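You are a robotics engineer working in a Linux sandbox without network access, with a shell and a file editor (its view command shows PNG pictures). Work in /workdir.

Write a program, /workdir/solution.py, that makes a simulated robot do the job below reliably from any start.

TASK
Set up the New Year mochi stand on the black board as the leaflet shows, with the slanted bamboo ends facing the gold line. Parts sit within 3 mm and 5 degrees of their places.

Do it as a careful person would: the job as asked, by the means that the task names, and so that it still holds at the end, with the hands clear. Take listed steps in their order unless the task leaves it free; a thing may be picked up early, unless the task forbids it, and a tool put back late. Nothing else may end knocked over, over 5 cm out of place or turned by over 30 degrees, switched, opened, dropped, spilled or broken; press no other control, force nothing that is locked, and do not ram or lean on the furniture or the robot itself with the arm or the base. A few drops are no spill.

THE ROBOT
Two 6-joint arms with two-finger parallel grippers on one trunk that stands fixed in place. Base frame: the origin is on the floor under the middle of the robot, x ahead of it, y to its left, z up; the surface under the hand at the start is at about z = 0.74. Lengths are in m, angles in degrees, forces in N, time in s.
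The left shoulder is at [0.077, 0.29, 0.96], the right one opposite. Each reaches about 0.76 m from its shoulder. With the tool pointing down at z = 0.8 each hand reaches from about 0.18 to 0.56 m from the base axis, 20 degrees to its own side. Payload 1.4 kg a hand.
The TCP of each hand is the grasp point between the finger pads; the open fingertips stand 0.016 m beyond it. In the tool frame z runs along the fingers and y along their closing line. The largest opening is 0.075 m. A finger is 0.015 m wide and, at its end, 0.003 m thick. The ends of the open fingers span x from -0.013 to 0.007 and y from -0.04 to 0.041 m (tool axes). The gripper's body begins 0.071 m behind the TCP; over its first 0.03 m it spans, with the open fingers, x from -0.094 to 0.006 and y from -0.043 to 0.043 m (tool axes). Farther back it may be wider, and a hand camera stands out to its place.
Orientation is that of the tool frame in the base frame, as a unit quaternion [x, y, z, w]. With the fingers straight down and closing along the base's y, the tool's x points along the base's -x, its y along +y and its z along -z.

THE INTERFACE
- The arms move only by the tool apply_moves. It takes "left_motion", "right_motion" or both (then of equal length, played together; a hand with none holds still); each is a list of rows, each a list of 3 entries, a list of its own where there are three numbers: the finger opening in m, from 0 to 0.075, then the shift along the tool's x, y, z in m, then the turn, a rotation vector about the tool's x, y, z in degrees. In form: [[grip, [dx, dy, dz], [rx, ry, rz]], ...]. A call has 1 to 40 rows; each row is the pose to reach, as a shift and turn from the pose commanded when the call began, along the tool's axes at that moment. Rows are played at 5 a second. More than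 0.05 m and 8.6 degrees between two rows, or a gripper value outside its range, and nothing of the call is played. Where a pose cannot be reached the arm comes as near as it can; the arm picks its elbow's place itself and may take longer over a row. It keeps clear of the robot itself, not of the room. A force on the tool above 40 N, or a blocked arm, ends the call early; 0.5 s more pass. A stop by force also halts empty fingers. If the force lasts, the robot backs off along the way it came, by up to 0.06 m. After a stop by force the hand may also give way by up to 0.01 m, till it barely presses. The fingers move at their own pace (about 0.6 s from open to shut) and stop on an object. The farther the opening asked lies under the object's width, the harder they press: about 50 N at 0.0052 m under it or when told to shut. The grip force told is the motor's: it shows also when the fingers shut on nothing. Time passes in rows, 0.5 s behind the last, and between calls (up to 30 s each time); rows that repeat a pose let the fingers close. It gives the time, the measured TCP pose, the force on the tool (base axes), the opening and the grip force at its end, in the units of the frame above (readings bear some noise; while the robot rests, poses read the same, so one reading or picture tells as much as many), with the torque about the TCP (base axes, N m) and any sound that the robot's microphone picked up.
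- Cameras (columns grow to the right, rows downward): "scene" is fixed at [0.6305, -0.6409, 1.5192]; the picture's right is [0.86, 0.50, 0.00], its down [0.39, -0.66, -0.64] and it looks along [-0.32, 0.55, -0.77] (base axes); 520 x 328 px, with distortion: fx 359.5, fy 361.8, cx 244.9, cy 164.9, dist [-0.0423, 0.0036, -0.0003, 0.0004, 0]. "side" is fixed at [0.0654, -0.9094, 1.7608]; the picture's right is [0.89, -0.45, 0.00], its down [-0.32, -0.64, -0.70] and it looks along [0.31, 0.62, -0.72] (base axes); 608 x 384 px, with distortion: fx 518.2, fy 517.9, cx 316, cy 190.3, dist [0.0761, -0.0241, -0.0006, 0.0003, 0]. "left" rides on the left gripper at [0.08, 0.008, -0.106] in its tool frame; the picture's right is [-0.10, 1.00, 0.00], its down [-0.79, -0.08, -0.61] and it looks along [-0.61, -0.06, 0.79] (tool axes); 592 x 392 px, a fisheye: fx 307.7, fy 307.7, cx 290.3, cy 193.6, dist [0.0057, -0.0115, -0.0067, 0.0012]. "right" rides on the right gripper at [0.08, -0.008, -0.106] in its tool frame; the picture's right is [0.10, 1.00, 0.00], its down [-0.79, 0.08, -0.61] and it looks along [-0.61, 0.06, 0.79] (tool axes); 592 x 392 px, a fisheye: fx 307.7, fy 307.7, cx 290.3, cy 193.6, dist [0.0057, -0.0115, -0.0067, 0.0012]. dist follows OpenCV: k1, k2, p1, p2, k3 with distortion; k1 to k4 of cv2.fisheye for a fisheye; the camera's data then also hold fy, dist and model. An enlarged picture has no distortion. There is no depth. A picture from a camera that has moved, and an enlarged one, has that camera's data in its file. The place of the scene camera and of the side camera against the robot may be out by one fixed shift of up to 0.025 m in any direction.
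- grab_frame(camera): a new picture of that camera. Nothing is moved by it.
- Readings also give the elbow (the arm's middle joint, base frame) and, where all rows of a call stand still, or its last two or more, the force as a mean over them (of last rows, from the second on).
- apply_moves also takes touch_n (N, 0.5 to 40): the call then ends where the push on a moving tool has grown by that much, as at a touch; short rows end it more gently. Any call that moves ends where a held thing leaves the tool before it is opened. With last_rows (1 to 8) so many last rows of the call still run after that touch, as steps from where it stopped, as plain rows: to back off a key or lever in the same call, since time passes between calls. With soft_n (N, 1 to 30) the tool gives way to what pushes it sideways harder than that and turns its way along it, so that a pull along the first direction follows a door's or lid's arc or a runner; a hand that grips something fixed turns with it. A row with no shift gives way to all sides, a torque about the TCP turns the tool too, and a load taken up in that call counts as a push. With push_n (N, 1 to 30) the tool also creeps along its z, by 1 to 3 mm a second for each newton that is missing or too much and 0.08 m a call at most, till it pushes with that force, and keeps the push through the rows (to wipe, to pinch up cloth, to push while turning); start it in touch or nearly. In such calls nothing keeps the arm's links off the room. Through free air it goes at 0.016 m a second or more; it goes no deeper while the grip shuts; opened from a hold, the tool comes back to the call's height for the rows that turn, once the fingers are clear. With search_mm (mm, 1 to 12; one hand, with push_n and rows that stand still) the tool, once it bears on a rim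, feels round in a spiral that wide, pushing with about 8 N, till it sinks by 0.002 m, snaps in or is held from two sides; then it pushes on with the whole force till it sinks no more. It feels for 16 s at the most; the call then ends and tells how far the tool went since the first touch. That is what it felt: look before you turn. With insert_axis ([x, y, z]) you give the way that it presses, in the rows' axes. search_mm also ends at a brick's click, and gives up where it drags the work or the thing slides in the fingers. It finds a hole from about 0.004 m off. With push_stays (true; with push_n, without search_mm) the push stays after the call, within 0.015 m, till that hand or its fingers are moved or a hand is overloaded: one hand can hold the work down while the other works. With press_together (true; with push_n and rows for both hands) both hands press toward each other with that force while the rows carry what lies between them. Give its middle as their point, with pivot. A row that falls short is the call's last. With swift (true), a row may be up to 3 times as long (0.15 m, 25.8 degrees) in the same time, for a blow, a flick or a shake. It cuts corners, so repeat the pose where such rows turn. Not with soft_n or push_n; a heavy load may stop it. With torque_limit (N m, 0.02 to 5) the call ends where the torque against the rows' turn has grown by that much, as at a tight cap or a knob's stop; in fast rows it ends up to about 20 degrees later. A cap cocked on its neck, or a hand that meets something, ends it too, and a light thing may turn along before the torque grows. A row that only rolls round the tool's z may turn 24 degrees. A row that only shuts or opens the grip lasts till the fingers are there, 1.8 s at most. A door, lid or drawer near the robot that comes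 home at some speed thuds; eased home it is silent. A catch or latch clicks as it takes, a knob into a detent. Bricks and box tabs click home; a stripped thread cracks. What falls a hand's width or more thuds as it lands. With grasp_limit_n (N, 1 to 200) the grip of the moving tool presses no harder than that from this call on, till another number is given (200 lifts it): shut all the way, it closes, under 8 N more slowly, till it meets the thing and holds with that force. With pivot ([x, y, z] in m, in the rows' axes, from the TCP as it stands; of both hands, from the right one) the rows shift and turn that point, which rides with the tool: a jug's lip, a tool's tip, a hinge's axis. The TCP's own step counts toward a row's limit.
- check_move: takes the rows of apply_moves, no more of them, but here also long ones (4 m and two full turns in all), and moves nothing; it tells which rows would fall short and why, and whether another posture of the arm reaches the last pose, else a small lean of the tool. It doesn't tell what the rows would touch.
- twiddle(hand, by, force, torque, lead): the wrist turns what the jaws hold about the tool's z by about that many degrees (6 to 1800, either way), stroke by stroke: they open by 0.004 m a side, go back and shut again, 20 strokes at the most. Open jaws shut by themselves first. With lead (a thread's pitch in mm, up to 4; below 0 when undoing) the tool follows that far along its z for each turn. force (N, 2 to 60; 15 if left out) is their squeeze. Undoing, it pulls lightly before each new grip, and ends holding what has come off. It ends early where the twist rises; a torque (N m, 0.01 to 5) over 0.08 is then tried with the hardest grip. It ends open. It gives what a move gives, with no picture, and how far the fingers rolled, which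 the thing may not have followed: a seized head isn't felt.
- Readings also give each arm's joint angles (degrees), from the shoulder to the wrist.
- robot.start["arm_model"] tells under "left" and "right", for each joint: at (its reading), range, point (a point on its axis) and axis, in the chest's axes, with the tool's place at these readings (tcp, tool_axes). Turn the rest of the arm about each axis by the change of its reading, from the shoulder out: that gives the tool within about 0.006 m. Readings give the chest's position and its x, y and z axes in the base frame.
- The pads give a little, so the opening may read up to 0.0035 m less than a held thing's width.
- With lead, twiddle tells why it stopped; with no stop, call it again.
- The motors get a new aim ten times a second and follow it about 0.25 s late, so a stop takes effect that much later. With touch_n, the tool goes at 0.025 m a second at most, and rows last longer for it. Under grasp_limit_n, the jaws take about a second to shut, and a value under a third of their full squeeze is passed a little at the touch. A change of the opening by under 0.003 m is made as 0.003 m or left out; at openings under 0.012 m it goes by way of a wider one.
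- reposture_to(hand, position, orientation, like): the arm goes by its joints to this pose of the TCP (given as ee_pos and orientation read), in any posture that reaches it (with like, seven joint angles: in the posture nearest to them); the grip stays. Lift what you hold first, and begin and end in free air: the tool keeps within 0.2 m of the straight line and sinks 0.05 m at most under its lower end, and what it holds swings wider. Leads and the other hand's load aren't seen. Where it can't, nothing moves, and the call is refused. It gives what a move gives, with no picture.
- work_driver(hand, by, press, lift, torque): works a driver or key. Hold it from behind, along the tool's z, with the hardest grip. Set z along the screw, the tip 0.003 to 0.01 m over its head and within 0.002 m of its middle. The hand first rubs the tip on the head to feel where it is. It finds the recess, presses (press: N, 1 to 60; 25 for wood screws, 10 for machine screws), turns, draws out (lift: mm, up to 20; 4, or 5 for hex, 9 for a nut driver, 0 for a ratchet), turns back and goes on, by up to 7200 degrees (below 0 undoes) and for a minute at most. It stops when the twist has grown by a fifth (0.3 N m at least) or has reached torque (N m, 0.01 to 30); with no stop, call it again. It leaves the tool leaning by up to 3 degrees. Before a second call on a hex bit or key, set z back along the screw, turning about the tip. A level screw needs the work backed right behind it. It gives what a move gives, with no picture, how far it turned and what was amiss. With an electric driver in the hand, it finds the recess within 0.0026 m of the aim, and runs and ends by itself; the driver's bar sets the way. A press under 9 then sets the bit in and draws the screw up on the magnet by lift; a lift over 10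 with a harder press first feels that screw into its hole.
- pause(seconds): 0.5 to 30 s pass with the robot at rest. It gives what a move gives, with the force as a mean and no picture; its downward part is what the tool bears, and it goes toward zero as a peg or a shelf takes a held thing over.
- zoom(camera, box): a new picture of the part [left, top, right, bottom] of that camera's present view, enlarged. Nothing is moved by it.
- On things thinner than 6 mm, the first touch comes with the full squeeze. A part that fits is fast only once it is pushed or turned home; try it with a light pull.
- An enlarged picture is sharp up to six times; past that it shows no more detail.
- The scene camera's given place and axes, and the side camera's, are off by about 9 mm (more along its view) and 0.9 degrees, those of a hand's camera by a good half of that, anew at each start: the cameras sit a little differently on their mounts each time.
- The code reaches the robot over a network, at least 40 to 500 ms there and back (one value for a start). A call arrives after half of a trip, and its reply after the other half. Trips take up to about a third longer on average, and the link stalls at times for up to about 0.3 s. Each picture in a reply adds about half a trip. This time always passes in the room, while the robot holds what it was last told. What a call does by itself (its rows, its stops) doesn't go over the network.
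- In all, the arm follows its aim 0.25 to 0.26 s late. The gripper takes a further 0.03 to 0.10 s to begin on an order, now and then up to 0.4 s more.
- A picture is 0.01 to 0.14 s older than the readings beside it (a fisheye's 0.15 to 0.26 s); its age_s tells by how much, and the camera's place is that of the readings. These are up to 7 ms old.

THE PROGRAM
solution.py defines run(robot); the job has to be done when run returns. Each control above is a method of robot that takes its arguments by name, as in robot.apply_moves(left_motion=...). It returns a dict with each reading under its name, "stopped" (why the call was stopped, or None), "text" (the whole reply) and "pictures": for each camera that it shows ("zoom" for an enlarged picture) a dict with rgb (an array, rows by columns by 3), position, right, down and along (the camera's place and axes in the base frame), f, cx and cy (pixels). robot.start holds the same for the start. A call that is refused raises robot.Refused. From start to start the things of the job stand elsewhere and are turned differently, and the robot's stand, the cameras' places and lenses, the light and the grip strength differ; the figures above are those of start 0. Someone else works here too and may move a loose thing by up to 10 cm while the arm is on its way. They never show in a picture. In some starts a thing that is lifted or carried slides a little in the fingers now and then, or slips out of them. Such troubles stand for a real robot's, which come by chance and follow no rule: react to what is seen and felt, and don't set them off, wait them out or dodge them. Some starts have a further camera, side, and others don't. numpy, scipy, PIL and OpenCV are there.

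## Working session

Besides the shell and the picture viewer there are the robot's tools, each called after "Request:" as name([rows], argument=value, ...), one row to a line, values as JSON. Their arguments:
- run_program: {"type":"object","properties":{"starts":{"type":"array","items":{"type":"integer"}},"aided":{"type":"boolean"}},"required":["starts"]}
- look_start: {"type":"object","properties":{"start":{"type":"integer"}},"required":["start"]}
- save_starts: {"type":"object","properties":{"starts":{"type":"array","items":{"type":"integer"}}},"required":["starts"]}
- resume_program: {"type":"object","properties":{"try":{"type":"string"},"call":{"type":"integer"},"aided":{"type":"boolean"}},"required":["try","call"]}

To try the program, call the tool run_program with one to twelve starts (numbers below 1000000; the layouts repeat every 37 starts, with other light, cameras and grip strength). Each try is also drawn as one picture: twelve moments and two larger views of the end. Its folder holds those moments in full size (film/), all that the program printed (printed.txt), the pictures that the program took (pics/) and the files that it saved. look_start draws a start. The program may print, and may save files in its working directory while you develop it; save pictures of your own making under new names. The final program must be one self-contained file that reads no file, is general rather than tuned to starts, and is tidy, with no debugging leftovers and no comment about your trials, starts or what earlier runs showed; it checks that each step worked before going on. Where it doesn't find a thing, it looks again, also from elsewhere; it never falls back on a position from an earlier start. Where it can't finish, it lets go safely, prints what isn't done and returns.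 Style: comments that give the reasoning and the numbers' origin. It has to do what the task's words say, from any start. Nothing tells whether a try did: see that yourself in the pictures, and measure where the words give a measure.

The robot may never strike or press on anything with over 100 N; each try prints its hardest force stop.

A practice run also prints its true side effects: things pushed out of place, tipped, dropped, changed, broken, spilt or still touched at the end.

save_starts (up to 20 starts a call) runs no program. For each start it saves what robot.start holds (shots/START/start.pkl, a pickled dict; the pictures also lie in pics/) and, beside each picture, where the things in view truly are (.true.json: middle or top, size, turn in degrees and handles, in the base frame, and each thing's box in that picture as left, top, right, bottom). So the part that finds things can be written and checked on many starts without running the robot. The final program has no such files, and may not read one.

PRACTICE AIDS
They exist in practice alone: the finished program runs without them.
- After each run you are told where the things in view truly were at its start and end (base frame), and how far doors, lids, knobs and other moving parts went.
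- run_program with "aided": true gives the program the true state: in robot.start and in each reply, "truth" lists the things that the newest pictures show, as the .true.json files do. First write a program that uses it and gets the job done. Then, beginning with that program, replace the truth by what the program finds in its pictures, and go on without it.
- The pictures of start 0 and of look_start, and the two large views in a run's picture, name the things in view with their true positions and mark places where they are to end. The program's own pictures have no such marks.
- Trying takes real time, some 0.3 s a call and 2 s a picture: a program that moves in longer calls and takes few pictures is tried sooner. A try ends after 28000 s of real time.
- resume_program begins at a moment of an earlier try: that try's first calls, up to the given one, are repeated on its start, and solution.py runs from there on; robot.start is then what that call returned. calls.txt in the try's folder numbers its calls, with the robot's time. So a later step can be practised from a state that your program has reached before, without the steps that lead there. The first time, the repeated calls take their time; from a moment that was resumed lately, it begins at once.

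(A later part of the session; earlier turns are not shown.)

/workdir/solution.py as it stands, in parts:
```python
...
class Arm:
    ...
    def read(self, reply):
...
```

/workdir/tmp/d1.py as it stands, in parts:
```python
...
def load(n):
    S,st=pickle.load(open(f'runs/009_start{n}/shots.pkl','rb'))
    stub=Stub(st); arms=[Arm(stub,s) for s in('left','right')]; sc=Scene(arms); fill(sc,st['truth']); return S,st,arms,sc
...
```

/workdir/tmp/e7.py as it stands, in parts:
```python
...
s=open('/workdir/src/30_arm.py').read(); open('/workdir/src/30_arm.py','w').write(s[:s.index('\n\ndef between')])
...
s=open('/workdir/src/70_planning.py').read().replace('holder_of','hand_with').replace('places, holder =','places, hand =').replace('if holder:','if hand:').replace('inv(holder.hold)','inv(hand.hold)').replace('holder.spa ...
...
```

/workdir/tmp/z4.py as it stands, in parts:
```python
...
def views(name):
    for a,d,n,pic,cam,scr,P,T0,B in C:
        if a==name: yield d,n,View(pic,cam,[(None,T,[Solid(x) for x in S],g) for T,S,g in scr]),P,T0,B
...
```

```bash
cd /workdir; export PYTHONPATH=$PYTHONPATH:/workdir/tmp; grep -v "board True" runs/042_start226/log.txt | sed -n '/PLAN large mochi @164/,/PLAN fan/p' | cut -c1-170 | head -64; cat tmp/g6.py; python3 tmp/g6.py runs/042_start226 | cut -c1-300
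```

```text
PLAN large mochi @164 t322 right cost 0.8 14/44  > 19/60 goal [-0.0, 0.0, 52.0] 
  measure large mochi @167 t328 q0.91 n137 [0.3 -0.3 0.1 | -2.4 3.1 0.4] est-truth 1.2 0.5 z0.5 yaw 0.0 lean 7.5/0
  approach @168 t334 [1.7 0.4 0.9 | 0.2 -0.7 0.0]
  measure large mochi @170 t334 q0.82 n137 [0.1 -0.1 0.0 | -1.0 -1.1 0.1] est-truth 1.1 0.6 z0.5 yaw 0.0 lean 6.2/0
  grip @171 t337 62.0 -> 61.2 mm 0.1 N
  grip @172 t340 50.0 -> 50.9 mm 2.2 N
  grip @173 t341 45.9 -> 50.9 mm 2.6 N
  await @173 t341 50.9 mm 2.6 N
  measure large mochi @177 t346 q0.96 n102 [3.1 1.1 -1.5 | 0.5 -2.7 0.0] est-truth 2.8 1.3 z2.6 yaw 0.0 lean 2.3/6
  approach @178 t351 [-1.6 -0.6 -3.0 | -0.1 0.1 0.2]
  nudge [-0.0 0.4 -0.5 | 0.0 0.0 0.3]
  SEATED [-0.0 0.4 2.5 | 0.0 0.0 0.3]
  grip @180 t354 71.0 -> 71.1 mm 0.0 N
  measure large mochi @183 t357 q0.68 n137 [-1.6 -1.0 -0.0 | -0.4 2.2 0.0] est-truth -1.0 0.3 z0.5 yaw 0.0 lean 2.3/0
  MISPLACED large mochi 0.47
PLAN small mochi @183 t357 right cost 0.7 19/50  > 19/58 goal [-1.0, -0.0, 76.0] 
  measure small mochi @186 t366 q0.93 n108 [-1.6 2.6 3.5 | -0.1 -0.1 0.0] est-truth -0.7 1.6 z1.0 yaw 0.0 lean 0.2/0
  approach @187 t371 [1.5 -0.0 0.3 | 0.4 -0.1 -0.0]
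  measure small mochi @189 t371 q0.94 n105 [0.0 -0.4 0.0 | 0.1 -0.0 0.0] est-truth -0.7 1.1 z1.0 yaw 0.0 lean 0.1/0
  grip @190 t374 48.0 -> 46.7 mm 0.0 N
  grip @191 t377 36.0 -> 39.5 mm 2.2 N
  grip @192 t378 34.5 -> 39.5 mm 1.6 N
  await @192 t378 39.5 mm 1.6 N
  measure small mochi @196 t384 q0.95 n70 [2.3 2.4 -2.0 | 1.6 -2.2 -0.0] est-truth 2.0 2.5 z-1.5 yaw 0.0 lean 2.5/0
  approach @197 t388 [-0.9 -1.1 1.0 | 0.0 -0.1 -0.1]
  nudge [4.5 2.7 0.9 | 0.6 -0.8 -0.6]
  nudge [3.0 1.8 0.5 | 0.3 -0.5 -0.1]
  nudge [-1.3 -0.9 -1.0 | -0.4 0.5 -0.1]
  nudge [-1.2 -0.5 -0.9 | -0.3 0.6 -0.4]
  SEATED [-1.2 -0.5 2.1 | -0.3 0.6 -0.4]
  grip @202 t396 57.0 -> 57.4 mm 0.0 N
  measure small mochi @205 t399 q0.84 n105 [-1.3 0.4 0.0 | 0.3 -0.2 0.0] est-truth -0.1 0.9 z0.8 yaw 0.0 lean 0.4/0
  MISPLACED small mochi 0.69
PLAN small mochi @205 t399 right cost 0.3 20/57  > 19/58 goal [-1.0, -0.0, 76.0] 
  measure small mochi @208 t404 q0.90 n105 [0.1 -0.4 -0.0 | 0.6 -0.1 0.0] est-truth 0.1 0.4 z0.8 yaw 0.0 lean 0.9/0
  approach @209 t410 [0.5 0.2 0.9 | -0.1 -0.3 -0.1]
  measure small mochi @211 t410 q0.83 n106 [0.0 -0.3 -0.0 | 1.0 -0.2 0.0] est-truth 0.1 -0.0 z0.8 yaw 0.0 lean 2.0/0
  grip @212 t412 48.0 -> 47.5 mm 0.0 N
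  grip @213 t416 36.0 -> 36.9 mm 2.2 N
  grip @214 t417 31.9 -> 36.9 mm 2.1 N
  await @214 t417 36.9 mm 2.1 N
  measure small mochi @218 t422 q0.98 n62 [-0.5 0.1 -0.1 | -2.0 1.4 -0.0] est-truth -0.0 0.6 z1.6 yaw 0.0 lean 2.1/2
  approach @219 t427 [-1.0 -0.3 -0.8 | -0.3 -0.2 -0.1]
  nudge [-0.8 -0.5 0.1 | -0.3 -0.2 -0.1]
  nudge [0.8 0.4 0.6 | -0.1 -0.6 -0.1]
  nudge [0.4 0.9 0.7 | 0.2 -0.4 -0.2]
  nudge [0.4 0.5 0.9 | 0.1 -0.5 0.2]
  SEATED [0.4 0.5 3.9 | 0.1 -0.5 0.2]
  grip @224 t435 57.0 -> 57.0 mm 0.0 N
  measure small mochi @227 t437 q0.90 n105 [0.2 0.6 0.0 | 1.1 -1.3 -0.0] est-truth -0.7 0.0 z0.8 yaw 0.0 lean 1.7/0
  MISPLACED small mochi 0.37
PLAN orange @227 t437 right cost 0.7 29/23  > 29/46 goal [-0.0, 0.0, 94.0] 
  measure orange @230 t444 q0.92 n145 [-0.5 -1.7 0.6 | -0.3 0.1 -0.0] est-truth -0.8 -1.5 z0.2 yaw 0.9 lean 0.3/0
  approach @231 t450 [0.6 -1.7 0.9 | -0.3 0.0 -0.3]
  measure orange @233 t450 q0.84 n141 [0.3 -0.3 -0.0 | 0.4 -0.4 -0.2] est-truth -0.6 -1.9 z0.2 yaw 0.6 lean 0.3/0
  grip @234 t455 0.0 -> 28.9 mm 4.0 N
  measure orange @238 t463 q0.93 n90 [-0.5 0.6 -0.2 | 0.0 -0.1 1.2] est-truth 0.6 1.2 z0.4 yaw 1.2 lean 0.3/1
  approach @239 t468 [1.0 1.4 -2.0 | -0.0 0.2 0.2]
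  nudge [-0.1 0.3 -2.7 | -0.3 0.7 -1.2]
  nudge [0.0 -0.1 -3.0 | -0.4 0.7 -1.2]
  nudge [0.8 -0.1 -3.9 | -0.3 0.5 -1.3]
  nudge [0.7 0.1 2.0 | -0.0 0.6 -2.7]
  SEATED [0.7 0.1 5.0 | -0.0 0.6 -2.7]
  grip @244 t476 44.0 -> 43.7 mm 0.0 N
import re,sys,glob
for d in sys.argv[1:]:
    try: txt=open(d+'/calls_text.txt').read().split('--- ')[1:]; log=open(d+'/log.txt').read()
    except Exception: continue
    res=[]
    ms=list(re.finditer(r'PLAN (\w+)( mochi)? @(\d+) t\d+ (left|right)',log))
    for i,m in enumerate(ms):
        if not m.group(2): continue
        n0=int(m.group(3)); n1=int(ms[i+1].group(3)) if i+1<len(ms) else n0+60; side=m.group(4); out=[]; on=False
        for c in txt[n0:n1]:
            h=c.split('\n')[0]
            g=re.search(side+r'_motion=(\d+) rows, last \[([\d.]+)',h)
            if not g: continue
            w=float(re.search(side+r'_gripper_width: ([\d.]+)',c).group(1))*1e3; f=float(re.search(side+r'_grasp_force: ([\d.]+)',c).group(1))
            if float(g.group(2))<(0.05 if m.group(1)=='large' else 0.038): on=True
            elif on: break
            if on: out.append((w,f,'left the tool' in c))
        if out:
            o=[out[0]]+[b for a,b in zip(out,out[1:]) if abs(a[0]-b[0])>.5 or b[2]]
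            res.append(m.group(1)[0].upper()+' '+','.join('%.1f/%.1f%s'%(w,f,'!'*s) for w,f,s in o))
    if res: print(d[5:].replace('_start',':'),' '.join(res))
042:226 L 50.2/0.2 L 51.7/1.7 L 51.3/1.7 L 50.9/2.6 S 39.5/2.2 S 36.9/2.2
```

```bash
cd /workdir; awk '/^--- (79|80|81|82|83) /{p=1} /^--- 84 /{p=0} p' runs/042_start226/calls_text.txt | grep -v "^left\|chest\|elbow\|joint" | cut -c1-260; ls runs/042_start226/ runs/042_start226/film | head -40
```

```text
--- 79 apply_moves right_motion=2 rows, last [0.062, -0.0, 0.0, 0.0, -0.0, -0.0, 0.0] grasp_limit_n=2.5
time_s: 168.8
right_ee_pos: [0.371, -0.3221, 0.7683]
right_orientation: [0.0, 0.976, 0.018, 0.219]
right_contact_force: [-0.5, 1.3, 1.3]
right_mean force: [-0.49, 0.95, 1.92]
right_moment: [-0.04, -0.02, -0.03]
right_gripper_width: 0.0623
right_grasp_force: 0.0
--- 80 apply_moves right_motion=10 rows, last [0.05, -0.0, 0.0, 0.0, -0.0, -0.0, 0.0]
time_s: 171.8
right_ee_pos: [0.3712, -0.3219, 0.7688]
right_orientation: [-0.001, 0.976, 0.017, 0.219]
right_contact_force: [0.1, 0.2, 0.3]
right_mean force: [-0.16, 0.93, 2.12]
right_moment: [0.0, -0.05, 0.0]
right_gripper_width: 0.0502
right_grasp_force: 1.3
stopped in row 8 (right hand): the held thing left the tool; the commanded pose is now the measured one
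--- 81 apply_moves right_motion=2 rows, last [0.0452, 0.0, 0.0, -0.0, 0.0, -0.0, -0.0] grasp_limit_n=1
time_s: 173.1
right_ee_pos: [0.3713, -0.3219, 0.7688]
right_orientation: [-0.001, 0.976, 0.017, 0.219]
right_contact_force: [-0.9, 0.1, -0.6]
right_mean force: [0.05, 0.26, 0.53]
right_moment: [0.01, 0.01, -0.01]
right_gripper_width: 0.0502
right_grasp_force: 0.2
--- 82 apply_moves right_motion=7 rows, last [0.0452, -0.026, -0.0046, -0.034, 0.5082, -1.9523, -0.4323]
time_s: 175.3
right_ee_pos: [0.3711, -0.323, 0.7996]
right_orientation: [0.0, 0.975, 0.017, 0.22]
right_contact_force: [0.4, 1.4, -3.0]
right_mean force: [-0.14, 0.97, -3.31]
right_moment: [0.04, -0.06, -0.02]
right_gripper_width: 0.0502
right_grasp_force: 0.8
--- 83 apply_moves right_motion=18 rows, last [0.0452, -0.0847, 0.2522, -0.0091, -2.6365, 2.3663, 3.9439]
time_s: 180.0
right_ee_pos: [0.4385, -0.0792, 0.8639]
right_orientation: [0.017, 0.978, 0.042, 0.202]
right_contact_force: [-3.3, -1.9, -0.8]
right_mean force: [-3.75, -2.18, -0.48]
right_moment: [0.01, 0.04, 0.07]
right_gripper_width: 0.0502
right_grasp_force: 0.9
runs/042_start226/:
calls.txt
calls_text.txt
film
film.png
log.txt
moves.pkl
pics
printed.txt
snaps.pkl
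solution.py
views.pkl

runs/042_start226/film:
00_0s.png
01_38s.png
02_91s.png
03_117s.png
04_175s.png
05_255s.png
06_357s.png
07_495s.png
08_680s.png
09_799s.png
10_935s.png
11_1075s.png
```

```bash
cd /workdir; printf 'def run(robot):\n    pass\n' > solution.py; python3 - <<'EOF'
import re
txt=open('/workdir/runs/042_start226/calls_text.txt').read().split('--- ')[1:]
for c in txt[85:246]:
    h=c.split('\n')[0]
    if 'right_motion' not in h: continue
    f=re.search(r'right_mean force: (.*)',c) or re.search(r'right_contact_force: (.*)',c)
    z=re.search(r'right_ee_pos: (.*)',c).group(1); 
    print(h.split()[0],z,f.group(1),re.search(r'right_gripper_width: (.*)',c).group(1),re.search(r'right_grasp_force: (.*)',c).group(1))
EOF
```

```text
86 [0.4423, -0.0852, 0.864] [-4.69, -1.82, -0.65] 0.0502 0.6
89 [0.4432, -0.0854, 0.8456] [-0.62, 0.16, 1.24] 0.0502 1.2
90 [0.4437, -0.0853, 0.8451] [-0.54, 0.39, 1.22] 0.0502 0.9
91 [0.4449, -0.0846, 0.8453] [-0.06, 0.45, 1.78] 0.0714 0.0
92 [0.4382, -0.0829, 0.8908] [0.81, -0.76, -2.2] 0.0714 0.0
95 [0.4386, -0.1023, 0.8941] [4.19, 2.28, -0.46] 0.0714 0.1
98 [0.4484, -0.0884, 0.8868] [-4.07, -2.75, -0.89] 0.0714 0.0
101 [0.4474, -0.0901, 0.8909] [-3.82, -1.39, -0.14] 0.0714 0.0
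104 [0.4492, -0.0857, 0.8912] [-2.12, -2.0, -0.18] 0.0714 0.0
107 [0.4451, -0.0977, 0.8896] [4.7, 2.38, 0.29] 0.0714 0.1
110 [0.4444, -0.0891, 0.8429] [0.47, -0.56, 2.0] 0.0714 0.1
113 [0.4438, -0.0892, 0.841] [0.04, -0.72, 2.12] 0.0612 0.1
114 [0.4426, -0.0888, 0.8407] [0.05, -0.37, 2.9] 0.0517 1.9
115 [0.4426, -0.0888, 0.8407] [-0.32, -0.62, 3.46] 0.0517 1.7
116 [0.444, -0.093, 0.8726] [0.46, 1.19, -2.62] 0.0517 1.8
117 [0.4372, -0.0833, 0.8597] [0.47, -0.62, 0.78] 0.0517 1.7
120 [0.4403, -0.0854, 0.8608] [-3.8, -1.99, -0.68] 0.0517 2.1
123 [0.442, -0.0867, 0.8429] [-0.21, 1.03, 0.84] 0.0517 1.5
124 [0.4434, -0.0866, 0.8423] [-0.3, 0.55, 1.25] 0.0517 1.4
125 [0.4437, -0.0863, 0.8423] [-0.34, 0.17, 1.85] 0.0517 1.3
126 [0.4439, -0.0863, 0.8423] [0.34, 0.84, 2.22] 0.0517 1.6
127 [0.444, -0.0864, 0.8419] [-0.41, 0.39, 1.92] 0.0517 1.8
128 [0.4446, -0.0863, 0.842] [-0.14, 0.46, 1.52] 0.0707 0.0
129 [0.4356, -0.0836, 0.8896] [0.29, -0.76, -2.01] 0.0707 0.0
132 [0.4418, -0.0954, 0.8881] [-4.72, -1.38, -0.53] 0.0707 0.0
135 [0.4445, -0.0916, 0.8417] [-3.58, -0.71, 2.46] 0.0707 0.2
138 [0.445, -0.0917, 0.8419] [-1.56, -0.03, 2.87] 0.0707 0.1
139 [0.4453, -0.0916, 0.8416] [-2.26, -0.02, 3.49] 0.0707 0.0
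140 [0.4478, -0.0914, 0.8416] [-1.84, 0.24, 2.88] 0.0616 0.1
141 [0.4509, -0.09, 0.8419] [-1.73, -0.37, 2.33] 0.0513 1.1
142 [0.4509, -0.09, 0.8419] [-2.28, -0.79, 2.84] 0.0513 1.7
143 [0.4495, -0.0917, 0.8707] [0.51, 0.3, -2.72] 0.0513 1.7
144 [0.4459, -0.0814, 0.8639] [4.82, 2.32, -1.01] 0.0513 2.0
147 [0.4471, -0.0852, 0.864] [-4.62, -1.63, -0.71] 0.0513 1.8
150 [0.4478, -0.0859, 0.8448] [-0.45, 0.67, 1.08] 0.0513 1.7
151 [0.4482, -0.0853, 0.8441] [-0.62, 0.08, 1.72] 0.0513 1.7
152 [0.4483, -0.0854, 0.8439] [-1.28, -0.19, 2.02] 0.0513 2.1
153 [0.45, -0.0846, 0.844] [-0.02, 0.69, 2.32] 0.0513 2.5
154 [0.4505, -0.0847, 0.8438] [-0.97, 0.05, 1.51] 0.0513 2.3
155 [0.447, -0.0833, 0.8654] [0.61, -0.63, -3.13] 0.0513 2.6
158 [0.4469, -0.0822, 0.8454] [0.6, -0.72, 1.28] 0.0513 1.8
159 [0.4476, -0.0833, 0.8451] [0.03, -0.4, 1.15] 0.0513 1.8
160 [0.4479, -0.0826, 0.8452] [-0.32, -0.85, 0.85] 0.0513 1.8
161 [0.449, -0.0819, 0.8452] [0.12, -0.77, 1.2] 0.0714 0.0
162 [0.4436, -0.0821, 0.8894] [0.75, -0.2, -1.87] 0.0714 0.0
165 [0.4401, -0.0741, 0.8892] [-3.94, -3.0, -0.79] 0.0714 0.0
168 [0.4499, -0.0799, 0.8423] [-4.11, -1.94, 0.66] 0.0714 0.0
171 [0.4528, -0.0799, 0.8409] [-4.76, -2.03, 0.16] 0.0612 0.1
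172 [0.4531, -0.0802, 0.8412] [-4.72, -1.87, 0.27] 0.0509 2.2
173 [0.4532, -0.0802, 0.8412] [-3.71, -1.55, 0.49] 0.0509 2.6
174 [0.4526, -0.0817, 0.8706] [0.36, 0.33, -2.8] 0.0509 2.0
175 [0.4471, -0.0818, 0.8665] [4.52, 2.32, -0.96] 0.0509 2.4
178 [0.4498, -0.0852, 0.8454] [-4.74, -1.81, -0.48] 0.0509 1.7
179 [0.4513, -0.0843, 0.847] [-4.89, -1.87, -0.69] 0.0509 2.0
180 [0.4516, -0.0845, 0.8471] [-4.01, -1.39, -0.16] 0.0711 0.0
181 [0.4457, -0.0827, 0.889] [0.43, -0.29, -2.4] 0.0711 0.0
184 [0.3019, -0.0292, 0.806] [0.28, -0.27, 1.79] 0.057 0.0
187 [0.3058, -0.0186, 0.7721] [-1.67, -2.81, 1.27] 0.057 0.2
190 [0.3067, -0.0165, 0.7725] [-1.94, -3.09, 1.41] 0.0467 0.0
191 [0.3068, -0.0161, 0.7726] [-1.14, -2.15, 1.23] 0.0395 2.2
192 [0.3068, -0.016, 0.7726] [-1.53, -2.27, 1.24] 0.0395 1.6
193 [0.3094, -0.0185, 0.804] [-0.04, 0.38, -3.11] 0.0395 1.8
194 [0.4473, -0.0895, 0.8871] [-3.9, -1.91, -0.9] 0.0395 2.1
197 [0.4458, -0.0852, 0.8721] [-4.17, -2.47, -0.67] 0.0395 2.0
198 [0.4507, -0.0813, 0.872] [-3.34, -2.73, -0.26] 0.0395 1.8
199 [0.4492, -0.0822, 0.8713] [-2.96, -1.9, -0.31] 0.0395 1.6
200 [0.4457, -0.0847, 0.8693] [-4.31, -2.72, -0.58] 0.0395 2.1
201 [0.4457, -0.0842, 0.8694] [-4.26, -2.71, -0.78] 0.0395 1.9
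202 [0.4462, -0.0838, 0.8703] [-3.97, -2.65, -0.57] 0.0574 0.0
203 [0.4442, -0.0895, 0.9079] [0.04, 0.6, -2.11] 0.0574 0.1
206 [0.4413, -0.0957, 0.909] [4.21, 2.49, 0.11] 0.0574 0.0
209 [0.4432, -0.0878, 0.8685] [0.61, -0.71, 1.87] 0.0574 0.1
212 [0.4408, -0.0878, 0.8655] [-0.08, -0.73, 1.78] 0.0475 0.0
213 [0.4405, -0.0875, 0.8651] [-0.29, -0.92, 1.53] 0.0369 2.2
214 [0.4404, -0.0875, 0.865] [-0.12, -0.81, 1.51] 0.0369 2.1
215 [0.4421, -0.092, 0.896] [-0.33, 0.48, -2.19] 0.0369 2.5
216 [0.4458, -0.0854, 0.8891] [-3.56, -2.68, -0.68] 0.0369 2.8
219 [0.4435, -0.0898, 0.8708] [3.78, 3.1, -0.81] 0.0369 2.7
220 [0.4436, -0.09, 0.8707] [3.86, 2.45, -0.78] 0.0369 2.4
221 [0.4449, -0.0892, 0.8714] [2.93, 2.52, -0.8] 0.0369 2.5
222 [0.4445, -0.0888, 0.8715] [3.22, 2.45, -0.8] 0.0369 2.1
223 [0.4447, -0.0893, 0.8716] [2.99, 1.98, -0.78] 0.0369 1.7
224 [0.4448, -0.0895, 0.8716] [2.93, 2.33, -0.66] 0.057 0.0
225 [0.4395, -0.0952, 0.9083] [-0.3, 0.67, -2.29] 0.057 0.1
228 [0.4746, -0.4733, 0.8013] [-0.35, -0.72, 1.24] 0.0441 0.1
231 [0.4829, -0.4651, 0.7647] [-0.3, -0.9, 1.89] 0.0441 0.1
234 [0.482, -0.4639, 0.7621] [-0.69, -0.51, 2.59] 0.0289 4.0
235 [0.4837, -0.4644, 0.7936] [0.36, -0.73, -2.47] 0.0289 4.2
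236 [0.4444, -0.0924, 0.9052] [-0.51, -0.56, 1.34] 0.0289 4.6
239 [0.451, -0.094, 0.8858] [0.04, 0.26, 1.3] 0.0289 4.6
240 [0.4499, -0.0951, 0.8841] [-0.02, 0.35, 1.5] 0.0289 4.1
241 [0.4501, -0.0954, 0.8838] [-1.05, 0.56, 1.29] 0.0289 4.0
242 [0.4508, -0.0954, 0.883] [0.67, 0.49, 2.43] 0.0289 3.8
243 [0.4508, -0.0953, 0.8909] [4.27, 1.89, -0.2] 0.0289 4.5
244 [0.4506, -0.0954, 0.8909] [4.16, 1.49, -0.39] 0.0437 0.0
245 [0.4497, -0.107, 0.9304] [0.16, 0.91, -1.94] 0.0437 0.0
```

Request:
resume_program(try="042_start226", call=164)

```text
start 226: the program ran to its end; ended at 323 s after 0 calls; force stops 0; side effects: ny large broken; picture: runs/043_start226/film.png
truly, at the start (base frame, m): wooden pedestal middle [0.339, 0.121, 0.764], turned 131.0 degrees; offering dish middle [0.563, 0.184, 0.753], turned 42.0 degrees; large round mochi middle [0.378, -0.321, 0.751], turned -11.0 degrees; small round mochi middle [0.317, -0.033, 0.749], turned -17.0 degrees; little orange middle [0.487, -0.447, 0.752], turned -113.0 degrees; paper fan middle [0.486, -0.358, 0.827], turned -55.0 degrees; bamboo posy middle [0.436, 0.199, 0.791], turned 154.0 degrees; bamboo posy middle [0.36, -0.456, 0.791], turned -20.0 degrees; thumb nut middle [0.352, 0.535, 0.749], turned 90.0 degrees; wooden pusher middle [0.442, 0.515, 0.768], turned 90.0 degrees; thumb nut middle [0.352, 0.615, 0.749], turned 90.0 degrees; wooden pusher middle [0.442, 0.6, 0.768], turned 90.0 degrees; lacquer board middle [0.458, -0.095, 0.756], turned -90.0 degrees; stone holder middle [0.487, -0.357, 0.757], turned -55.0 degrees; wooden pusher middle [0.522, 0.565, 0.768], turned 90.0 degrees; mochi stand leaflet middle [0.717, -0.127, 0.873], turned -95.0 degrees
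truly, at the end (base frame, m): wooden pedestal middle [0.452, -0.095, 0.786], turned 90.0 degrees; offering dish middle [0.452, -0.095, 0.815], turned 1.0 degrees; large round mochi middle [0.45, -0.094, 0.825], turned -121.0 degrees; small round mochi middle [0.317, -0.033, 0.749], turned -17.0 degrees; little orange middle [0.487, -0.447, 0.752], turned -113.0 degrees; paper fan middle [0.486, -0.358, 0.827], turned -55.0 degrees; bamboo posy middle [0.436, 0.199, 0.791], turned 154.0 degrees; bamboo posy middle [0.36, -0.456, 0.791], turned -20.0 degrees; lacquer board middle [0.458, -0.095, 0.756], turned -90.0 degrees; mochi stand leaflet middle [0.717, -0.127, 0.873], turned -95.0 degrees; thumb nut middle [0.352, 0.535, 0.749], turned 90.0 degrees; stone holder middle [0.487, -0.357, 0.757], turned -55.0 degrees; thumb nut middle [0.352, 0.615, 0.749], turned 90.0 degrees; wooden pusher middle [0.442, 0.515, 0.768], turned 90.0 degrees; wooden pusher middle [0.442, 0.6, 0.768], turned 90.0 degrees; wooden pusher middle [0.522, 0.565, 0.768], turned 90.0 degrees
```

Request:
resume_program(try="042_start226", call=94)

```text
start 226: the program ran to its end; ended at 195 s after 0 calls; force stops 0; side effects: ny large broken; picture: runs/044_start226/film.png
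truly, at the start (base frame, m): wooden pedestal middle [0.339, 0.121, 0.764], turned 131.0 degrees; offering dish middle [0.563, 0.184, 0.753], turned 42.0 degrees; large round mochi middle [0.378, -0.321, 0.751], turned -11.0 degrees; small round mochi middle [0.317, -0.033, 0.749], turned -17.0 degrees; little orange middle [0.487, -0.447, 0.752], turned -113.0 degrees; paper fan middle [0.486, -0.358, 0.827], turned -55.0 degrees; bamboo posy middle [0.436, 0.199, 0.791], turned 154.0 degrees; bamboo posy middle [0.36, -0.456, 0.791], turned -20.0 degrees; thumb nut middle [0.352, 0.535, 0.749], turned 90.0 degrees; wooden pusher middle [0.442, 0.515, 0.768], turned 90.0 degrees; thumb nut middle [0.352, 0.615, 0.749], turned 90.0 degrees; wooden pusher middle [0.442, 0.6, 0.768], turned 90.0 degrees; lacquer board middle [0.458, -0.095, 0.756], turned -90.0 degrees; stone holder middle [0.487, -0.357, 0.757], turned -55.0 degrees; wooden pusher middle [0.522, 0.565, 0.768], turned 90.0 degrees; mochi stand leaflet middle [0.717, -0.127, 0.873], turned -95.0 degrees
truly, at the end (base frame, m): wooden pedestal middle [0.452, -0.095, 0.786], turned 90.0 degrees; offering dish middle [0.451, -0.095, 0.815], turned 0.0 degrees; large round mochi middle [0.451, -0.096, 0.825], turned -13.0 degrees; small round mochi middle [0.317, -0.033, 0.749], turned -17.0 degrees; little orange middle [0.487, -0.447, 0.752], turned -113.0 degrees; paper fan middle [0.486, -0.358, 0.827], turned -55.0 degrees; bamboo posy middle [0.436, 0.199, 0.791], turned 154.0 degrees; bamboo posy middle [0.36, -0.456, 0.791], turned -20.0 degrees; lacquer board middle [0.458, -0.095, 0.756], turned -90.0 degrees; mochi stand leaflet middle [0.717, -0.127, 0.873], turned -95.0 degrees; thumb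 nut middle [0.352, 0.535, 0.749], turned 90.0 degrees; stone holder middle [0.487, -0.357, 0.757], turned -55.0 degrees; thumb nut middle [0.352, 0.615, 0.749], turned 90.0 degrees; wooden pusher middle [0.442, 0.515, 0.768], turned 90.0 degrees; wooden pusher middle [0.442, 0.6, 0.768], turned 90.0 degrees; wooden pusher middle [0.522, 0.565, 0.768], turned 90.0 degrees
```

```bash
cd /workdir; python3 tmp/g6.py runs/040_* runs/041_* runs/042_* | cut -c1-300; grep -l "left the tool" runs/04[012]*/log.txt | while read f; do grep -A1 "left the tool" $f | grep -v "^--" | paste - - | cut -c1-40,130-200 | sed "s|^|$f|"; done
```

```text
040:154 L 49.5/2.2 L 46.3/3.6 S 39.1/1.6 S 35.8/4.7!
040:160 L 49.9/3.0 S 34.8/4.8!
040:165 L 51.4/2.2 S 36.7/3.4
040:166 L 50.5/1.3 S 36.6/4.1
040:167 L 50.3/2.2 L 49.0/2.3 S 38.0/2.4
040:187 L 50.6/2.6 L 51.2/1.6 L 50.6/1.8 L 50.9/1.4 L 50.6/1.5 S 36.2/4.8
040:189 L 49.4/3.3 S 37.4/3.7
041:162 L 50.3/1.9 S 36.7/2.9
041:165 L 51.4/2.1 S 37.4/3.4
041:222 L 51.0/2.6 S 37.8/2.2 S 39.2/1.5 S 36.2/3.6!
041:225 L 48.7/2.8 S 37.0/2.5 S 36.5/3.5
041:228 L 50.6/2.4 S 39.2/1.8
041:231 L 50.6/1.9 S 36.1/2.8
042:223 L 49.3/4.2 S 39.7/1.2 S 36.3/4.5
042:224 L 51.5/1.5 S 38.2/2.1
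042:226 L 50.2/0.2 L 51.7/1.7 L 51.3/1.7 L 50.9/2.6 S 39.5/2.2 S 36.9/2.2
042:227 L 49.3/3.5 S 37.0/2.4 S 35.7/4.7! S 39.3/2.2 S 36.7/2.1 S 36.5/2.9
042:229 L 50.5/1.3 S 39.0/2.4 S 37.5/2.2
042:230 L 50.2/1.7,44.1/0.0!,36.9/0.0,30.8/0.0,23.9/0.0,17.9/0.0,0.0/9.9 L 49.8/2.9 S 37.2/2.8 S 37.2/3.3 S 38.0/2.3 S 37.6/2.5
042:232 L 50.6/1.9 L 50.5/1.5 L 49.0/2.0 L 50.4/1.2 S 36.9/1.6 S 37.7/2.8
042:233 L 49.9/3.0 S 36.2/3.3! S 38.1/2.9
runs/040_start154/log.txt   !! stopped 84 stopped in row 4 (right84 t163 50.0 -> 49.5 mm 2.5 N
runs/040_start154/log.txt   !! stopped 116 stopped in row 10 (lef@116 t217 50.0 -> 50.8 mm 0.8 N
runs/040_start154/log.txt   !! stopped 182 stopped in row 10 (lef@182 t323 36.0 -> 35.8 mm 4.7 N
runs/040_start160/log.txt   !! stopped 86 stopped in row 8 (right86 t169 50.0 -> 49.9 mm 3.5 N
runs/040_start160/log.txt   !! stopped 116 stopped in row 7 (left116 t223 36.0 -> 34.8 mm 4.8 N
runs/040_start167/log.txt   !! stopped 97 stopped in row 4 (left 7 t174 50.0 -> 49.0 mm 2.4 N
runs/040_start189/log.txt   !! stopped 81 stopped in row 7 (right81 t182 50.0 -> 49.4 mm 3.8 N
runs/041_start222/log.txt   !! stopped 144 stopped in row 8 (righ@144 t284 36.0 -> 36.2 mm 3.6 N
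runs/041_start225/log.txt   !! stopped 82 stopped in row 5 (right82 t161 50.0 -> 48.7 mm 2.6 N
runs/041_start225/log.txt   !! stopped 154 stopped in row 6 (righ@155 t269 0.0 -> 0.0 mm 45.6 N
runs/041_start231/log.txt   !! stopped 291 stopped in row 11 (rig @292 t610 0.0 -> 10.1 mm 30.5 N
runs/042_start223/log.txt   !! stopped 74 stopped in row 10 (righ@74 t185 50.0 -> 49.3 mm 3.4 N
runs/042_start226/log.txt   !! stopped 80 stopped in row 8 (right80 t172 50.0 -> 50.2 mm 1.3 N
runs/042_start227/log.txt   !! stopped 86 stopped in row 7 (right86 t158 50.0 -> 49.3 mm 3.0 N
runs/042_start227/log.txt   !! stopped 137 stopped in row 7 (righ@137 t233 36.0 -> 35.7 mm 4.7 N
runs/042_start227/log.txt   !! stopped 411 stopped in row 7 (left412 t685 0.0 -> 24.1 mm 21.8 N
runs/042_start230/log.txt   !! stopped 78 stopped in row 8 (right78 t148 50.0 -> 50.2 mm 2.1 N
runs/042_start230/log.txt   !! stopped 80 stopped in row 7 (right81 t152 39.1 -> 36.9 mm 0.0 N
runs/042_start230/log.txt   !! stopped 99 stopped in row 8 (right99 t181 50.0 -> 49.8 mm 2.8 N
runs/042_start232/log.txt   !! stopped 106 stopped in row 5 (righ@106 t218 50.0 -> 49.0 mm 2.4 N
runs/042_start233/log.txt   !! stopped 77 stopped in row 8 (right77 t154 50.0 -> 49.9 mm 2.6 N
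runs/042_start233/log.txt   !! stopped 103 stopped in row 6 (righ@103 t193 36.0 -> 36.2 mm 3.3 N
```

```bash
cd /workdir; cat > solution.py <<'EOF'
def run(robot):
    print(robot.start['right_gripper_width'], robot.start['right_grasp_force'])
    r=robot.apply_moves(right_motion=[[0.05,[0,0,0],[0,0,0]]]*10)
    print(r['right_gripper_width'], r['right_grasp_force'], r['stopped'])
    r=robot.apply_moves(right_motion=[[0.07,[0,0,0],[0,0,0]]]*3)
EOF
```

```text
(no output)
```

Request:
resume_program(try="042_start226", call=79)

```text
start 226: the program ran to its end; ended at 174 s after 2 calls; force stops 0; side effects: ny large broken; picture: runs/045_start226/film.png
truly, at the start (base frame, m): wooden pedestal middle [0.339, 0.121, 0.764], turned 131.0 degrees; offering dish middle [0.563, 0.184, 0.753], turned 42.0 degrees; large round mochi middle [0.378, -0.321, 0.751], turned -11.0 degrees; small round mochi middle [0.317, -0.033, 0.749], turned -17.0 degrees; little orange middle [0.487, -0.447, 0.752], turned -113.0 degrees; paper fan middle [0.486, -0.358, 0.827], turned -55.0 degrees; bamboo posy middle [0.436, 0.199, 0.791], turned 154.0 degrees; bamboo posy middle [0.36, -0.456, 0.791], turned -20.0 degrees; thumb nut middle [0.352, 0.535, 0.749], turned 90.0 degrees; wooden pusher middle [0.442, 0.515, 0.768], turned 90.0 degrees; thumb nut middle [0.352, 0.615, 0.749], turned 90.0 degrees; wooden pusher middle [0.442, 0.6, 0.768], turned 90.0 degrees; lacquer board middle [0.458, -0.095, 0.756], turned -90.0 degrees; stone holder middle [0.487, -0.357, 0.757], turned -55.0 degrees; wooden pusher middle [0.522, 0.565, 0.768], turned 90.0 degrees; mochi stand leaflet middle [0.717, -0.127, 0.873], turned -95.0 degrees
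truly, at the end (base frame, m): wooden pedestal middle [0.452, -0.095, 0.786], turned 90.0 degrees; offering dish middle [0.451, -0.095, 0.815], turned 0.0 degrees; large round mochi middle [0.378, -0.319, 0.751], turned -10.0 degrees; small round mochi middle [0.317, -0.033, 0.749], turned -17.0 degrees; little orange middle [0.487, -0.447, 0.752], turned -113.0 degrees; paper fan middle [0.486, -0.358, 0.827], turned -55.0 degrees; bamboo posy middle [0.436, 0.199, 0.791], turned 154.0 degrees; bamboo posy middle [0.36, -0.456, 0.791], turned -20.0 degrees; stone holder middle [0.487, -0.357, 0.757], turned -55.0 degrees; lacquer board middle [0.458, -0.095, 0.756], turned -90.0 degrees; thumb nut middle [0.352, 0.535, 0.749], turned 90.0 degrees; thumb nut middle [0.352, 0.615, 0.749], turned 90.0 degrees; wooden pusher middle [0.442, 0.515, 0.768], turned 90.0 degrees; wooden pusher middle [0.442, 0.6, 0.768], turned 90.0 degrees; mochi stand leaflet middle [0.717, -0.127, 0.873], turned -95.0 degrees; wooden pusher middle [0.522, 0.565, 0.768], turned 90.0 degrees
0.0623 0.1
0.0502 0.8 stopped in row 8 (right hand): the held thing left the tool; the commanded pose is now the measured one
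```

```bash
cd /workdir; python3 - <<'EOF'
import pickle
for r in '042_start226','042_start227','042_start230':
    V,st=pickle.load(open(f'runs/{r}/views.pkl','rb')); last=None
    for v in V:
        for t in v['truth'] or []:
            if t['name']=='large round mochi':
                k=(t['size'],[x for x in t if x not in('name','centre','size','yaw','tilt','foot_top_z')])
                if k!=last: print(r,v['n'],t); last=k
EOF
ls exp; grep -l "grasp_limit" exp/*.py
```

```text
042_start226 5 {'name': 'large round mochi', 'centre': [0.378, -0.321, 0.751], 'size': [0.058, 0.055, 0.023], 'yaw': -11.0, 'tilt': 0, 'foot_top_z': [0.74, 0.763]}
042_start227 5 {'name': 'large round mochi', 'centre': [0.454, -0.361, 0.751], 'size': [0.058, 0.055, 0.023], 'yaw': 30.0, 'tilt': 0, 'foot_top_z': [0.74, 0.763]}
042_start230 5 {'name': 'large round mochi', 'centre': [0.575, -0.459, 0.751], 'size': [0.058, 0.055, 0.023], 'yaw': 112.0, 'tilt': 0, 'foot_top_z': [0.74, 0.763]}
base.py
e1.py
e2.py
e3.py
e4.py
e5.py
e6.py
g1.py
g5.py
g7.py
hook.py
log.py
model.py
probe.py
vis.py
x1.py
x2.py
x3.py
x4.py
x5.py
x6.py
x7.py
x8.py
x9.py
exp/g1.py
exp/g5.py
exp/g7.py
exp/x2.py
exp/x3.py
exp/x5.py
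exp/x6.py
```

```bash
cd /workdir; cat exp/g7.py | head -60; ls notes* *.md 2>/dev/null; for d in runs/03[4569]_*; do echo $d; cat $d/printed.txt | head -12 | cut -c1-400; done 2>/dev/null | head -70
```

```text
def run(robot):
    f=open('log.txt','w')
    def g(o,rows=2,**k):
        r=robot.apply_moves(right_motion=[[o/1000,[0,0,0],[0,0,0]]]*rows,**k); return '%.1f/%.1f'%(r['right_gripper_width']*1000,r['right_grasp_force'])
    for i in range(30):
        print(g(57,2,grasp_limit_n=50),g(48,2,grasp_limit_n=2.5),g(34.5,10),g(0,1,grasp_limit_n=1),g(0,5),file=f,flush=True)
runs/034_start38
EXC  pickle <class '<run_path>.Arm'>: import of module '<run_path>' failed
runs/034_start43
EXC  pickle <class '<run_path>.Arm'>: import of module '<run_path>' failed
runs/034_start48
EXC  pickle <class '<run_path>.Arm'>: import of module '<run_path>' failed
runs/034_start50
EXC  pickle <class '<run_path>.Arm'>: import of module '<run_path>' failed
runs/034_start52
EXC  pickle <class '<run_path>.Arm'>: import of module '<run_path>' failed
runs/034_start56
EXC  pickle <class '<run_path>.Arm'>: import of module '<run_path>' failed
runs/035_start38
experiment
runs/035_start43
experiment
runs/035_start48
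experiment
runs/035_start50
experiment
runs/035_start52
experiment
runs/035_start56
experiment
runs/036_start75
experiment
runs/036_start80
experiment
runs/036_start85
experiment
runs/036_start87
experiment
runs/036_start89
experiment
runs/036_start93
experiment
runs/039_start160
```

```bash
cd /workdir; cat > solution.py <<'EOF'
def run(robot):
    def g(o,rows=2,wob=0,**k):
        r=robot.apply_moves(right_motion=[[o/1000,[0,0,0],[0,0,wob]]]*rows,**k); return '%.1f/%.1f%s@%.1f'%(r['right_gripper_width']*1000,r['right_grasp_force'],'!'*bool(r['stopped']),r['time_s']%100)
    print(*[g(o,1) for o in (59,56,53,50,50,50)])
    print(g(70), g(62),*[g(o,1) for o in (59,56,53,50,50,50)])
    print(g(70))
    robot.apply_moves(right_motion=[[0.07,[0,0,-0.04],[0,0,0]]]*3)
    for lim in 2.5,1,5:
        print(lim,g(75,3,grasp_limit_n=50),g(30,1,.05,grasp_limit_n=lim),*[g(30,1,.05*(-1)**i) for i in range(4)])
    print(g(75,3,grasp_limit_n=50))
EOF
```

```text
(no output)
```

Request:
resume_program(try="042_start226", call=79)

```text
start 226: the program ran to its end; ended at 222 s after 35 calls; force stops 0; side effects: ny large broken; picture: runs/046_start226/film.png
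truly, at the start (base frame, m): wooden pedestal middle [0.339, 0.121, 0.764], turned 131.0 degrees; offering dish middle [0.563, 0.184, 0.753], turned 42.0 degrees; large round mochi middle [0.378, -0.321, 0.751], turned -11.0 degrees; small round mochi middle [0.317, -0.033, 0.749], turned -17.0 degrees; little orange middle [0.487, -0.447, 0.752], turned -113.0 degrees; paper fan middle [0.486, -0.358, 0.827], turned -55.0 degrees; bamboo posy middle [0.436, 0.199, 0.791], turned 154.0 degrees; bamboo posy middle [0.36, -0.456, 0.791], turned -20.0 degrees; thumb nut middle [0.352, 0.535, 0.749], turned 90.0 degrees; wooden pusher middle [0.442, 0.515, 0.768], turned 90.0 degrees; thumb nut middle [0.352, 0.615, 0.749], turned 90.0 degrees; wooden pusher middle [0.442, 0.6, 0.768], turned 90.0 degrees; lacquer board middle [0.458, -0.095, 0.756], turned -90.0 degrees; stone holder middle [0.487, -0.357, 0.757], turned -55.0 degrees; wooden pusher middle [0.522, 0.565, 0.768], turned 90.0 degrees; mochi stand leaflet middle [0.717, -0.127, 0.873], turned -95.0 degrees
truly, at the end (base frame, m): wooden pedestal middle [0.452, -0.095, 0.786], turned 90.0 degrees; offering dish middle [0.451, -0.095, 0.815], turned 0.0 degrees; large round mochi middle [0.378, -0.319, 0.751], turned -10.0 degrees; small round mochi middle [0.317, -0.033, 0.749], turned -17.0 degrees; little orange middle [0.487, -0.447, 0.752], turned -113.0 degrees; paper fan middle [0.486, -0.358, 0.827], turned -55.0 degrees; bamboo posy middle [0.436, 0.199, 0.791], turned 154.0 degrees; bamboo posy middle [0.36, -0.456, 0.791], turned -20.0 degrees; stone holder middle [0.487, -0.357, 0.757], turned -55.0 degrees; lacquer board middle [0.458, -0.095, 0.756], turned -90.0 degrees; thumb nut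 middle [0.352, 0.535, 0.749], turned 90.0 degrees; thumb nut middle [0.352, 0.615, 0.749], turned 90.0 degrees; wooden pusher middle [0.442, 0.515, 0.768], turned 90.0 degrees; wooden pusher middle [0.442, 0.6, 0.768], turned 90.0 degrees; wooden pusher middle [0.522, 0.565, 0.768], turned 90.0 degrees; mochi stand leaflet middle [0.717, -0.127, 0.873], turned -95.0 degrees
58.5/0.1@70.4 54.7/0.6@71.9 52.8/1.6@73.4 50.5/1.4!@75.2 50.5/1.0@76.2 50.5/1.3@77.3
70.3/0.1@78.7 60.4/0.1@80.4 59.3/0.0@82.0 55.5/0.1@83.0 51.7/0.3@84.6 50.9/14.7@86.1 48.3/1.5@87.2 48.3/1.8@88.2
70.3/0.1@89.6
2.5 74.9/0.2@92.7 30.0/0.0@96.4 30.0/0.2@97.4 30.0/0.1@98.4 30.0/0.0@99.5 30.0/0.0@0.5
1 74.5/0.1@2.4 28.5/0.0@6.2 28.5/0.1@7.3 28.5/0.1@8.3 28.5/0.1@9.4 28.5/0.1@10.4
5 74.5/0.0@12.2 28.5/0.0@16.1 28.5/0.0@17.2 28.5/0.1@18.2 28.5/0.0@19.3 28.5/0.1@20.3
74.9/0.0@22.2
```

```bash
cd /workdir; cat > solution.py <<'EOF'
def run(robot):
    def g(o,rows=2,wob=0,**k):
        r=robot.apply_moves(right_motion=[[o/1000,[0,0,0],[0,0,wob]]]*rows,**k); return '%.1f/%.1f%s@%.1f'%(r['right_gripper_width']*1000,r['right_grasp_force'],'!'*bool(r['stopped']),r['time_s']%100)
    print(*[g(o,1) for o in (59,56,53,50,50,50)])
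    print(g(70))
EOF
```

```text
(no output)
```

Request:
resume_program(try="042_start226", call=79)

```text
start 226: the program ran to its end; ended at 179 s after 7 calls; force stops 0; side effects: ny large broken; picture: runs/047_start226/film.png
truly, at the start (base frame, m): wooden pedestal middle [0.339, 0.121, 0.764], turned 131.0 degrees; offering dish middle [0.563, 0.184, 0.753], turned 42.0 degrees; large round mochi middle [0.378, -0.321, 0.751], turned -11.0 degrees; small round mochi middle [0.317, -0.033, 0.749], turned -17.0 degrees; little orange middle [0.487, -0.447, 0.752], turned -113.0 degrees; paper fan middle [0.486, -0.358, 0.827], turned -55.0 degrees; bamboo posy middle [0.436, 0.199, 0.791], turned 154.0 degrees; bamboo posy middle [0.36, -0.456, 0.791], turned -20.0 degrees; thumb nut middle [0.352, 0.535, 0.749], turned 90.0 degrees; wooden pusher middle [0.442, 0.515, 0.768], turned 90.0 degrees; thumb nut middle [0.352, 0.615, 0.749], turned 90.0 degrees; wooden pusher middle [0.442, 0.6, 0.768], turned 90.0 degrees; lacquer board middle [0.458, -0.095, 0.756], turned -90.0 degrees; stone holder middle [0.487, -0.357, 0.757], turned -55.0 degrees; wooden pusher middle [0.522, 0.565, 0.768], turned 90.0 degrees; mochi stand leaflet middle [0.717, -0.127, 0.873], turned -95.0 degrees
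truly, at the end (base frame, m): wooden pedestal middle [0.452, -0.095, 0.786], turned 90.0 degrees; offering dish middle [0.451, -0.095, 0.815], turned 0.0 degrees; large round mochi middle [0.378, -0.319, 0.751], turned -10.0 degrees; small round mochi middle [0.317, -0.033, 0.749], turned -17.0 degrees; little orange middle [0.487, -0.447, 0.752], turned -113.0 degrees; paper fan middle [0.486, -0.358, 0.827], turned -55.0 degrees; bamboo posy middle [0.436, 0.199, 0.791], turned 154.0 degrees; bamboo posy middle [0.36, -0.456, 0.791], turned -20.0 degrees; stone holder middle [0.487, -0.357, 0.757], turned -55.0 degrees; lacquer board middle [0.458, -0.095, 0.756], turned -90.0 degrees; thumb nut middle [0.352, 0.535, 0.749], turned 90.0 degrees; thumb nut middle [0.352, 0.615, 0.749], turned 90.0 degrees; wooden pusher middle [0.442, 0.515, 0.768], turned 90.0 degrees; wooden pusher middle [0.442, 0.6, 0.768], turned 90.0 degrees; mochi stand leaflet middle [0.717, -0.127, 0.873], turned -95.0 degrees; wooden pusher middle [0.522, 0.565, 0.768], turned 90.0 degrees
58.5/0.1@70.4 54.7/0.6@71.9 52.8/1.6@73.4 50.5/1.4!@75.2 50.5/1.0@76.2 50.5/1.3@77.3
70.3/0.1@78.7
```

```bash
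cd /workdir; sed -i 's/(59,56,53,50,50,50)/(59,56,53,53)/' solution.py
```

```text
(no output)
```

Request:
resume_program(try="042_start226", call=79)

```text
start 226: the program ran to its end; ended at 176 s after 5 calls; force stops 0; side effects: none; picture: runs/048_start226/film.png
truly, at the start (base frame, m): wooden pedestal middle [0.339, 0.121, 0.764], turned 131.0 degrees; offering dish middle [0.563, 0.184, 0.753], turned 42.0 degrees; large round mochi middle [0.378, -0.321, 0.751], turned -11.0 degrees; small round mochi middle [0.317, -0.033, 0.749], turned -17.0 degrees; little orange middle [0.487, -0.447, 0.752], turned -113.0 degrees; paper fan middle [0.486, -0.358, 0.827], turned -55.0 degrees; bamboo posy middle [0.436, 0.199, 0.791], turned 154.0 degrees; bamboo posy middle [0.36, -0.456, 0.791], turned -20.0 degrees; thumb nut middle [0.352, 0.535, 0.749], turned 90.0 degrees; wooden pusher middle [0.442, 0.515, 0.768], turned 90.0 degrees; thumb nut middle [0.352, 0.615, 0.749], turned 90.0 degrees; wooden pusher middle [0.442, 0.6, 0.768], turned 90.0 degrees; lacquer board middle [0.458, -0.095, 0.756], turned -90.0 degrees; stone holder middle [0.487, -0.357, 0.757], turned -55.0 degrees; wooden pusher middle [0.522, 0.565, 0.768], turned 90.0 degrees; mochi stand leaflet middle [0.717, -0.127, 0.873], turned -95.0 degrees
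truly, at the end (base frame, m): wooden pedestal middle [0.452, -0.095, 0.786], turned 90.0 degrees; offering dish middle [0.451, -0.095, 0.815], turned 0.0 degrees; large round mochi middle [0.378, -0.319, 0.751], turned -10.0 degrees; small round mochi middle [0.317, -0.033, 0.749], turned -17.0 degrees; little orange middle [0.487, -0.447, 0.752], turned -113.0 degrees; paper fan middle [0.486, -0.358, 0.827], turned -55.0 degrees; bamboo posy middle [0.436, 0.199, 0.791], turned 154.0 degrees; bamboo posy middle [0.36, -0.456, 0.791], turned -20.0 degrees; stone holder middle [0.487, -0.357, 0.757], turned -55.0 degrees; lacquer board middle [0.458, -0.095, 0.756], turned -90.0 degrees; thumb nut middle [0.352, 0.535, 0.749], turned 90.0 degrees; thumb nut middle [0.352, 0.615, 0.749], turned 90.0 degrees; wooden pusher middle [0.442, 0.515, 0.768], turned 90.0 degrees; wooden pusher middle [0.442, 0.6, 0.768], turned 90.0 degrees; mochi stand leaflet middle [0.717, -0.127, 0.873], turned -95.0 degrees; wooden pusher middle [0.522, 0.565, 0.768], turned 90.0 degrees
58.5/0.1@70.4 54.7/0.6@71.9 52.8/1.6@73.4 52.8/1.8@74.4
69.9/0.1@75.9
```

```bash
cd /workdir; cat > solution.py <<'EOF'
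def run(robot):
    def g(o,rows=2,d=(0,0,0),**k):
        r=robot.apply_moves(right_motion=[[o/1000,[x*(i+1)/rows for x in d],[0,0,0]] for i in range(rows)],**k); return '%.1f/%.1f%s'%(r['right_gripper_width']*1000,r['right_grasp_force'],'!'*bool(r['stopped']))
    def t():
        r=robot.grab_frame(camera='right'); r2=robot.zoom(camera='right',box=[200,150,420,370]); return [(t['centre'],t['yaw'],t['tilt']) for t in r['truth'] if 'large' in t['name']]
    print(t(),*[g(o,1) for o in (59,56,53,53,53,53)],t())
    print(g(53,6,(-.008,0,-.018)),*[g(53,1) for _ in range(3)],t())
    print(*[g(o,1) for o in (50,50,50,50)],t())
    print(*[g(o,1) for o in (47,47,47,47)][:0])
EOF
sed -i '$d' solution.py
```

```text
(no output)
```

Request:
resume_program(try="042_start226", call=79, aided=true)

```text
start 226: the program ran to its end; ended at 190 s after 22 calls; force stops 0; side effects: ny large is still touched; picture: runs/049_start226/film.png
truly, at the start (base frame, m): wooden pedestal middle [0.339, 0.121, 0.764], turned 131.0 degrees; offering dish middle [0.563, 0.184, 0.753], turned 42.0 degrees; large round mochi middle [0.378, -0.321, 0.751], turned -11.0 degrees; small round mochi middle [0.317, -0.033, 0.749], turned -17.0 degrees; little orange middle [0.487, -0.447, 0.752], turned -113.0 degrees; paper fan middle [0.486, -0.358, 0.827], turned -55.0 degrees; bamboo posy middle [0.436, 0.199, 0.791], turned 154.0 degrees; bamboo posy middle [0.36, -0.456, 0.791], turned -20.0 degrees; thumb nut middle [0.352, 0.535, 0.749], turned 90.0 degrees; wooden pusher middle [0.442, 0.515, 0.768], turned 90.0 degrees; thumb nut middle [0.352, 0.615, 0.749], turned 90.0 degrees; wooden pusher middle [0.442, 0.6, 0.768], turned 90.0 degrees; lacquer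 board middle [0.458, -0.095, 0.756], turned -90.0 degrees; stone holder middle [0.487, -0.357, 0.757], turned -55.0 degrees; wooden pusher middle [0.522, 0.565, 0.768], turned 90.0 degrees; mochi stand leaflet middle [0.717, -0.127, 0.873], turned -95.0 degrees
truly, at the end (base frame, m): wooden pedestal middle [0.452, -0.095, 0.786], turned 90.0 degrees; offering dish middle [0.451, -0.095, 0.815], turned 0.0 degrees; large round mochi middle [0.37, -0.32, 0.752], turned -2.0 degrees; small round mochi middle [0.317, -0.033, 0.749], turned -17.0 degrees; little orange middle [0.487, -0.447, 0.752], turned -113.0 degrees; paper fan middle [0.486, -0.358, 0.827], turned -55.0 degrees; bamboo posy middle [0.436, 0.199, 0.791], turned 154.0 degrees; bamboo posy middle [0.36, -0.456, 0.791], turned -20.0 degrees; stone holder middle [0.487, -0.357, 0.757], turned -55.0 degrees; lacquer board middle [0.458, -0.095, 0.756], turned -90.0 degrees; thumb nut middle [0.352, 0.535, 0.749], turned 90.0 degrees; thumb nut middle [0.352, 0.615, 0.749], turned 90.0 degrees; wooden pusher middle [0.442, 0.515, 0.768], turned 90.0 degrees; wooden pusher middle [0.442, 0.6, 0.768], turned 90.0 degrees; wooden pusher middle [0.522, 0.565, 0.768], turned 90.0 degrees; mochi stand leaflet middle [0.717, -0.127, 0.873], turned -95.0 degrees
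[([0.378, -0.321, 0.751], -11.0, 0)] 58.5/0.0 54.7/0.4 53.2/1.7 53.2/1.6 53.2/1.2 53.2/1.9 [([0.378, -0.319, 0.751], -10.0, 0)]
52.8/1.4 52.8/1.4 52.8/1.3 52.8/1.5 [([0.366, -0.32, 0.757], -10.0, 2)]
47.9/2.1! 48.6/1.9 48.6/2.6 48.6/2.1 [([0.37, -0.32, 0.752], -2.0, 0)]
```

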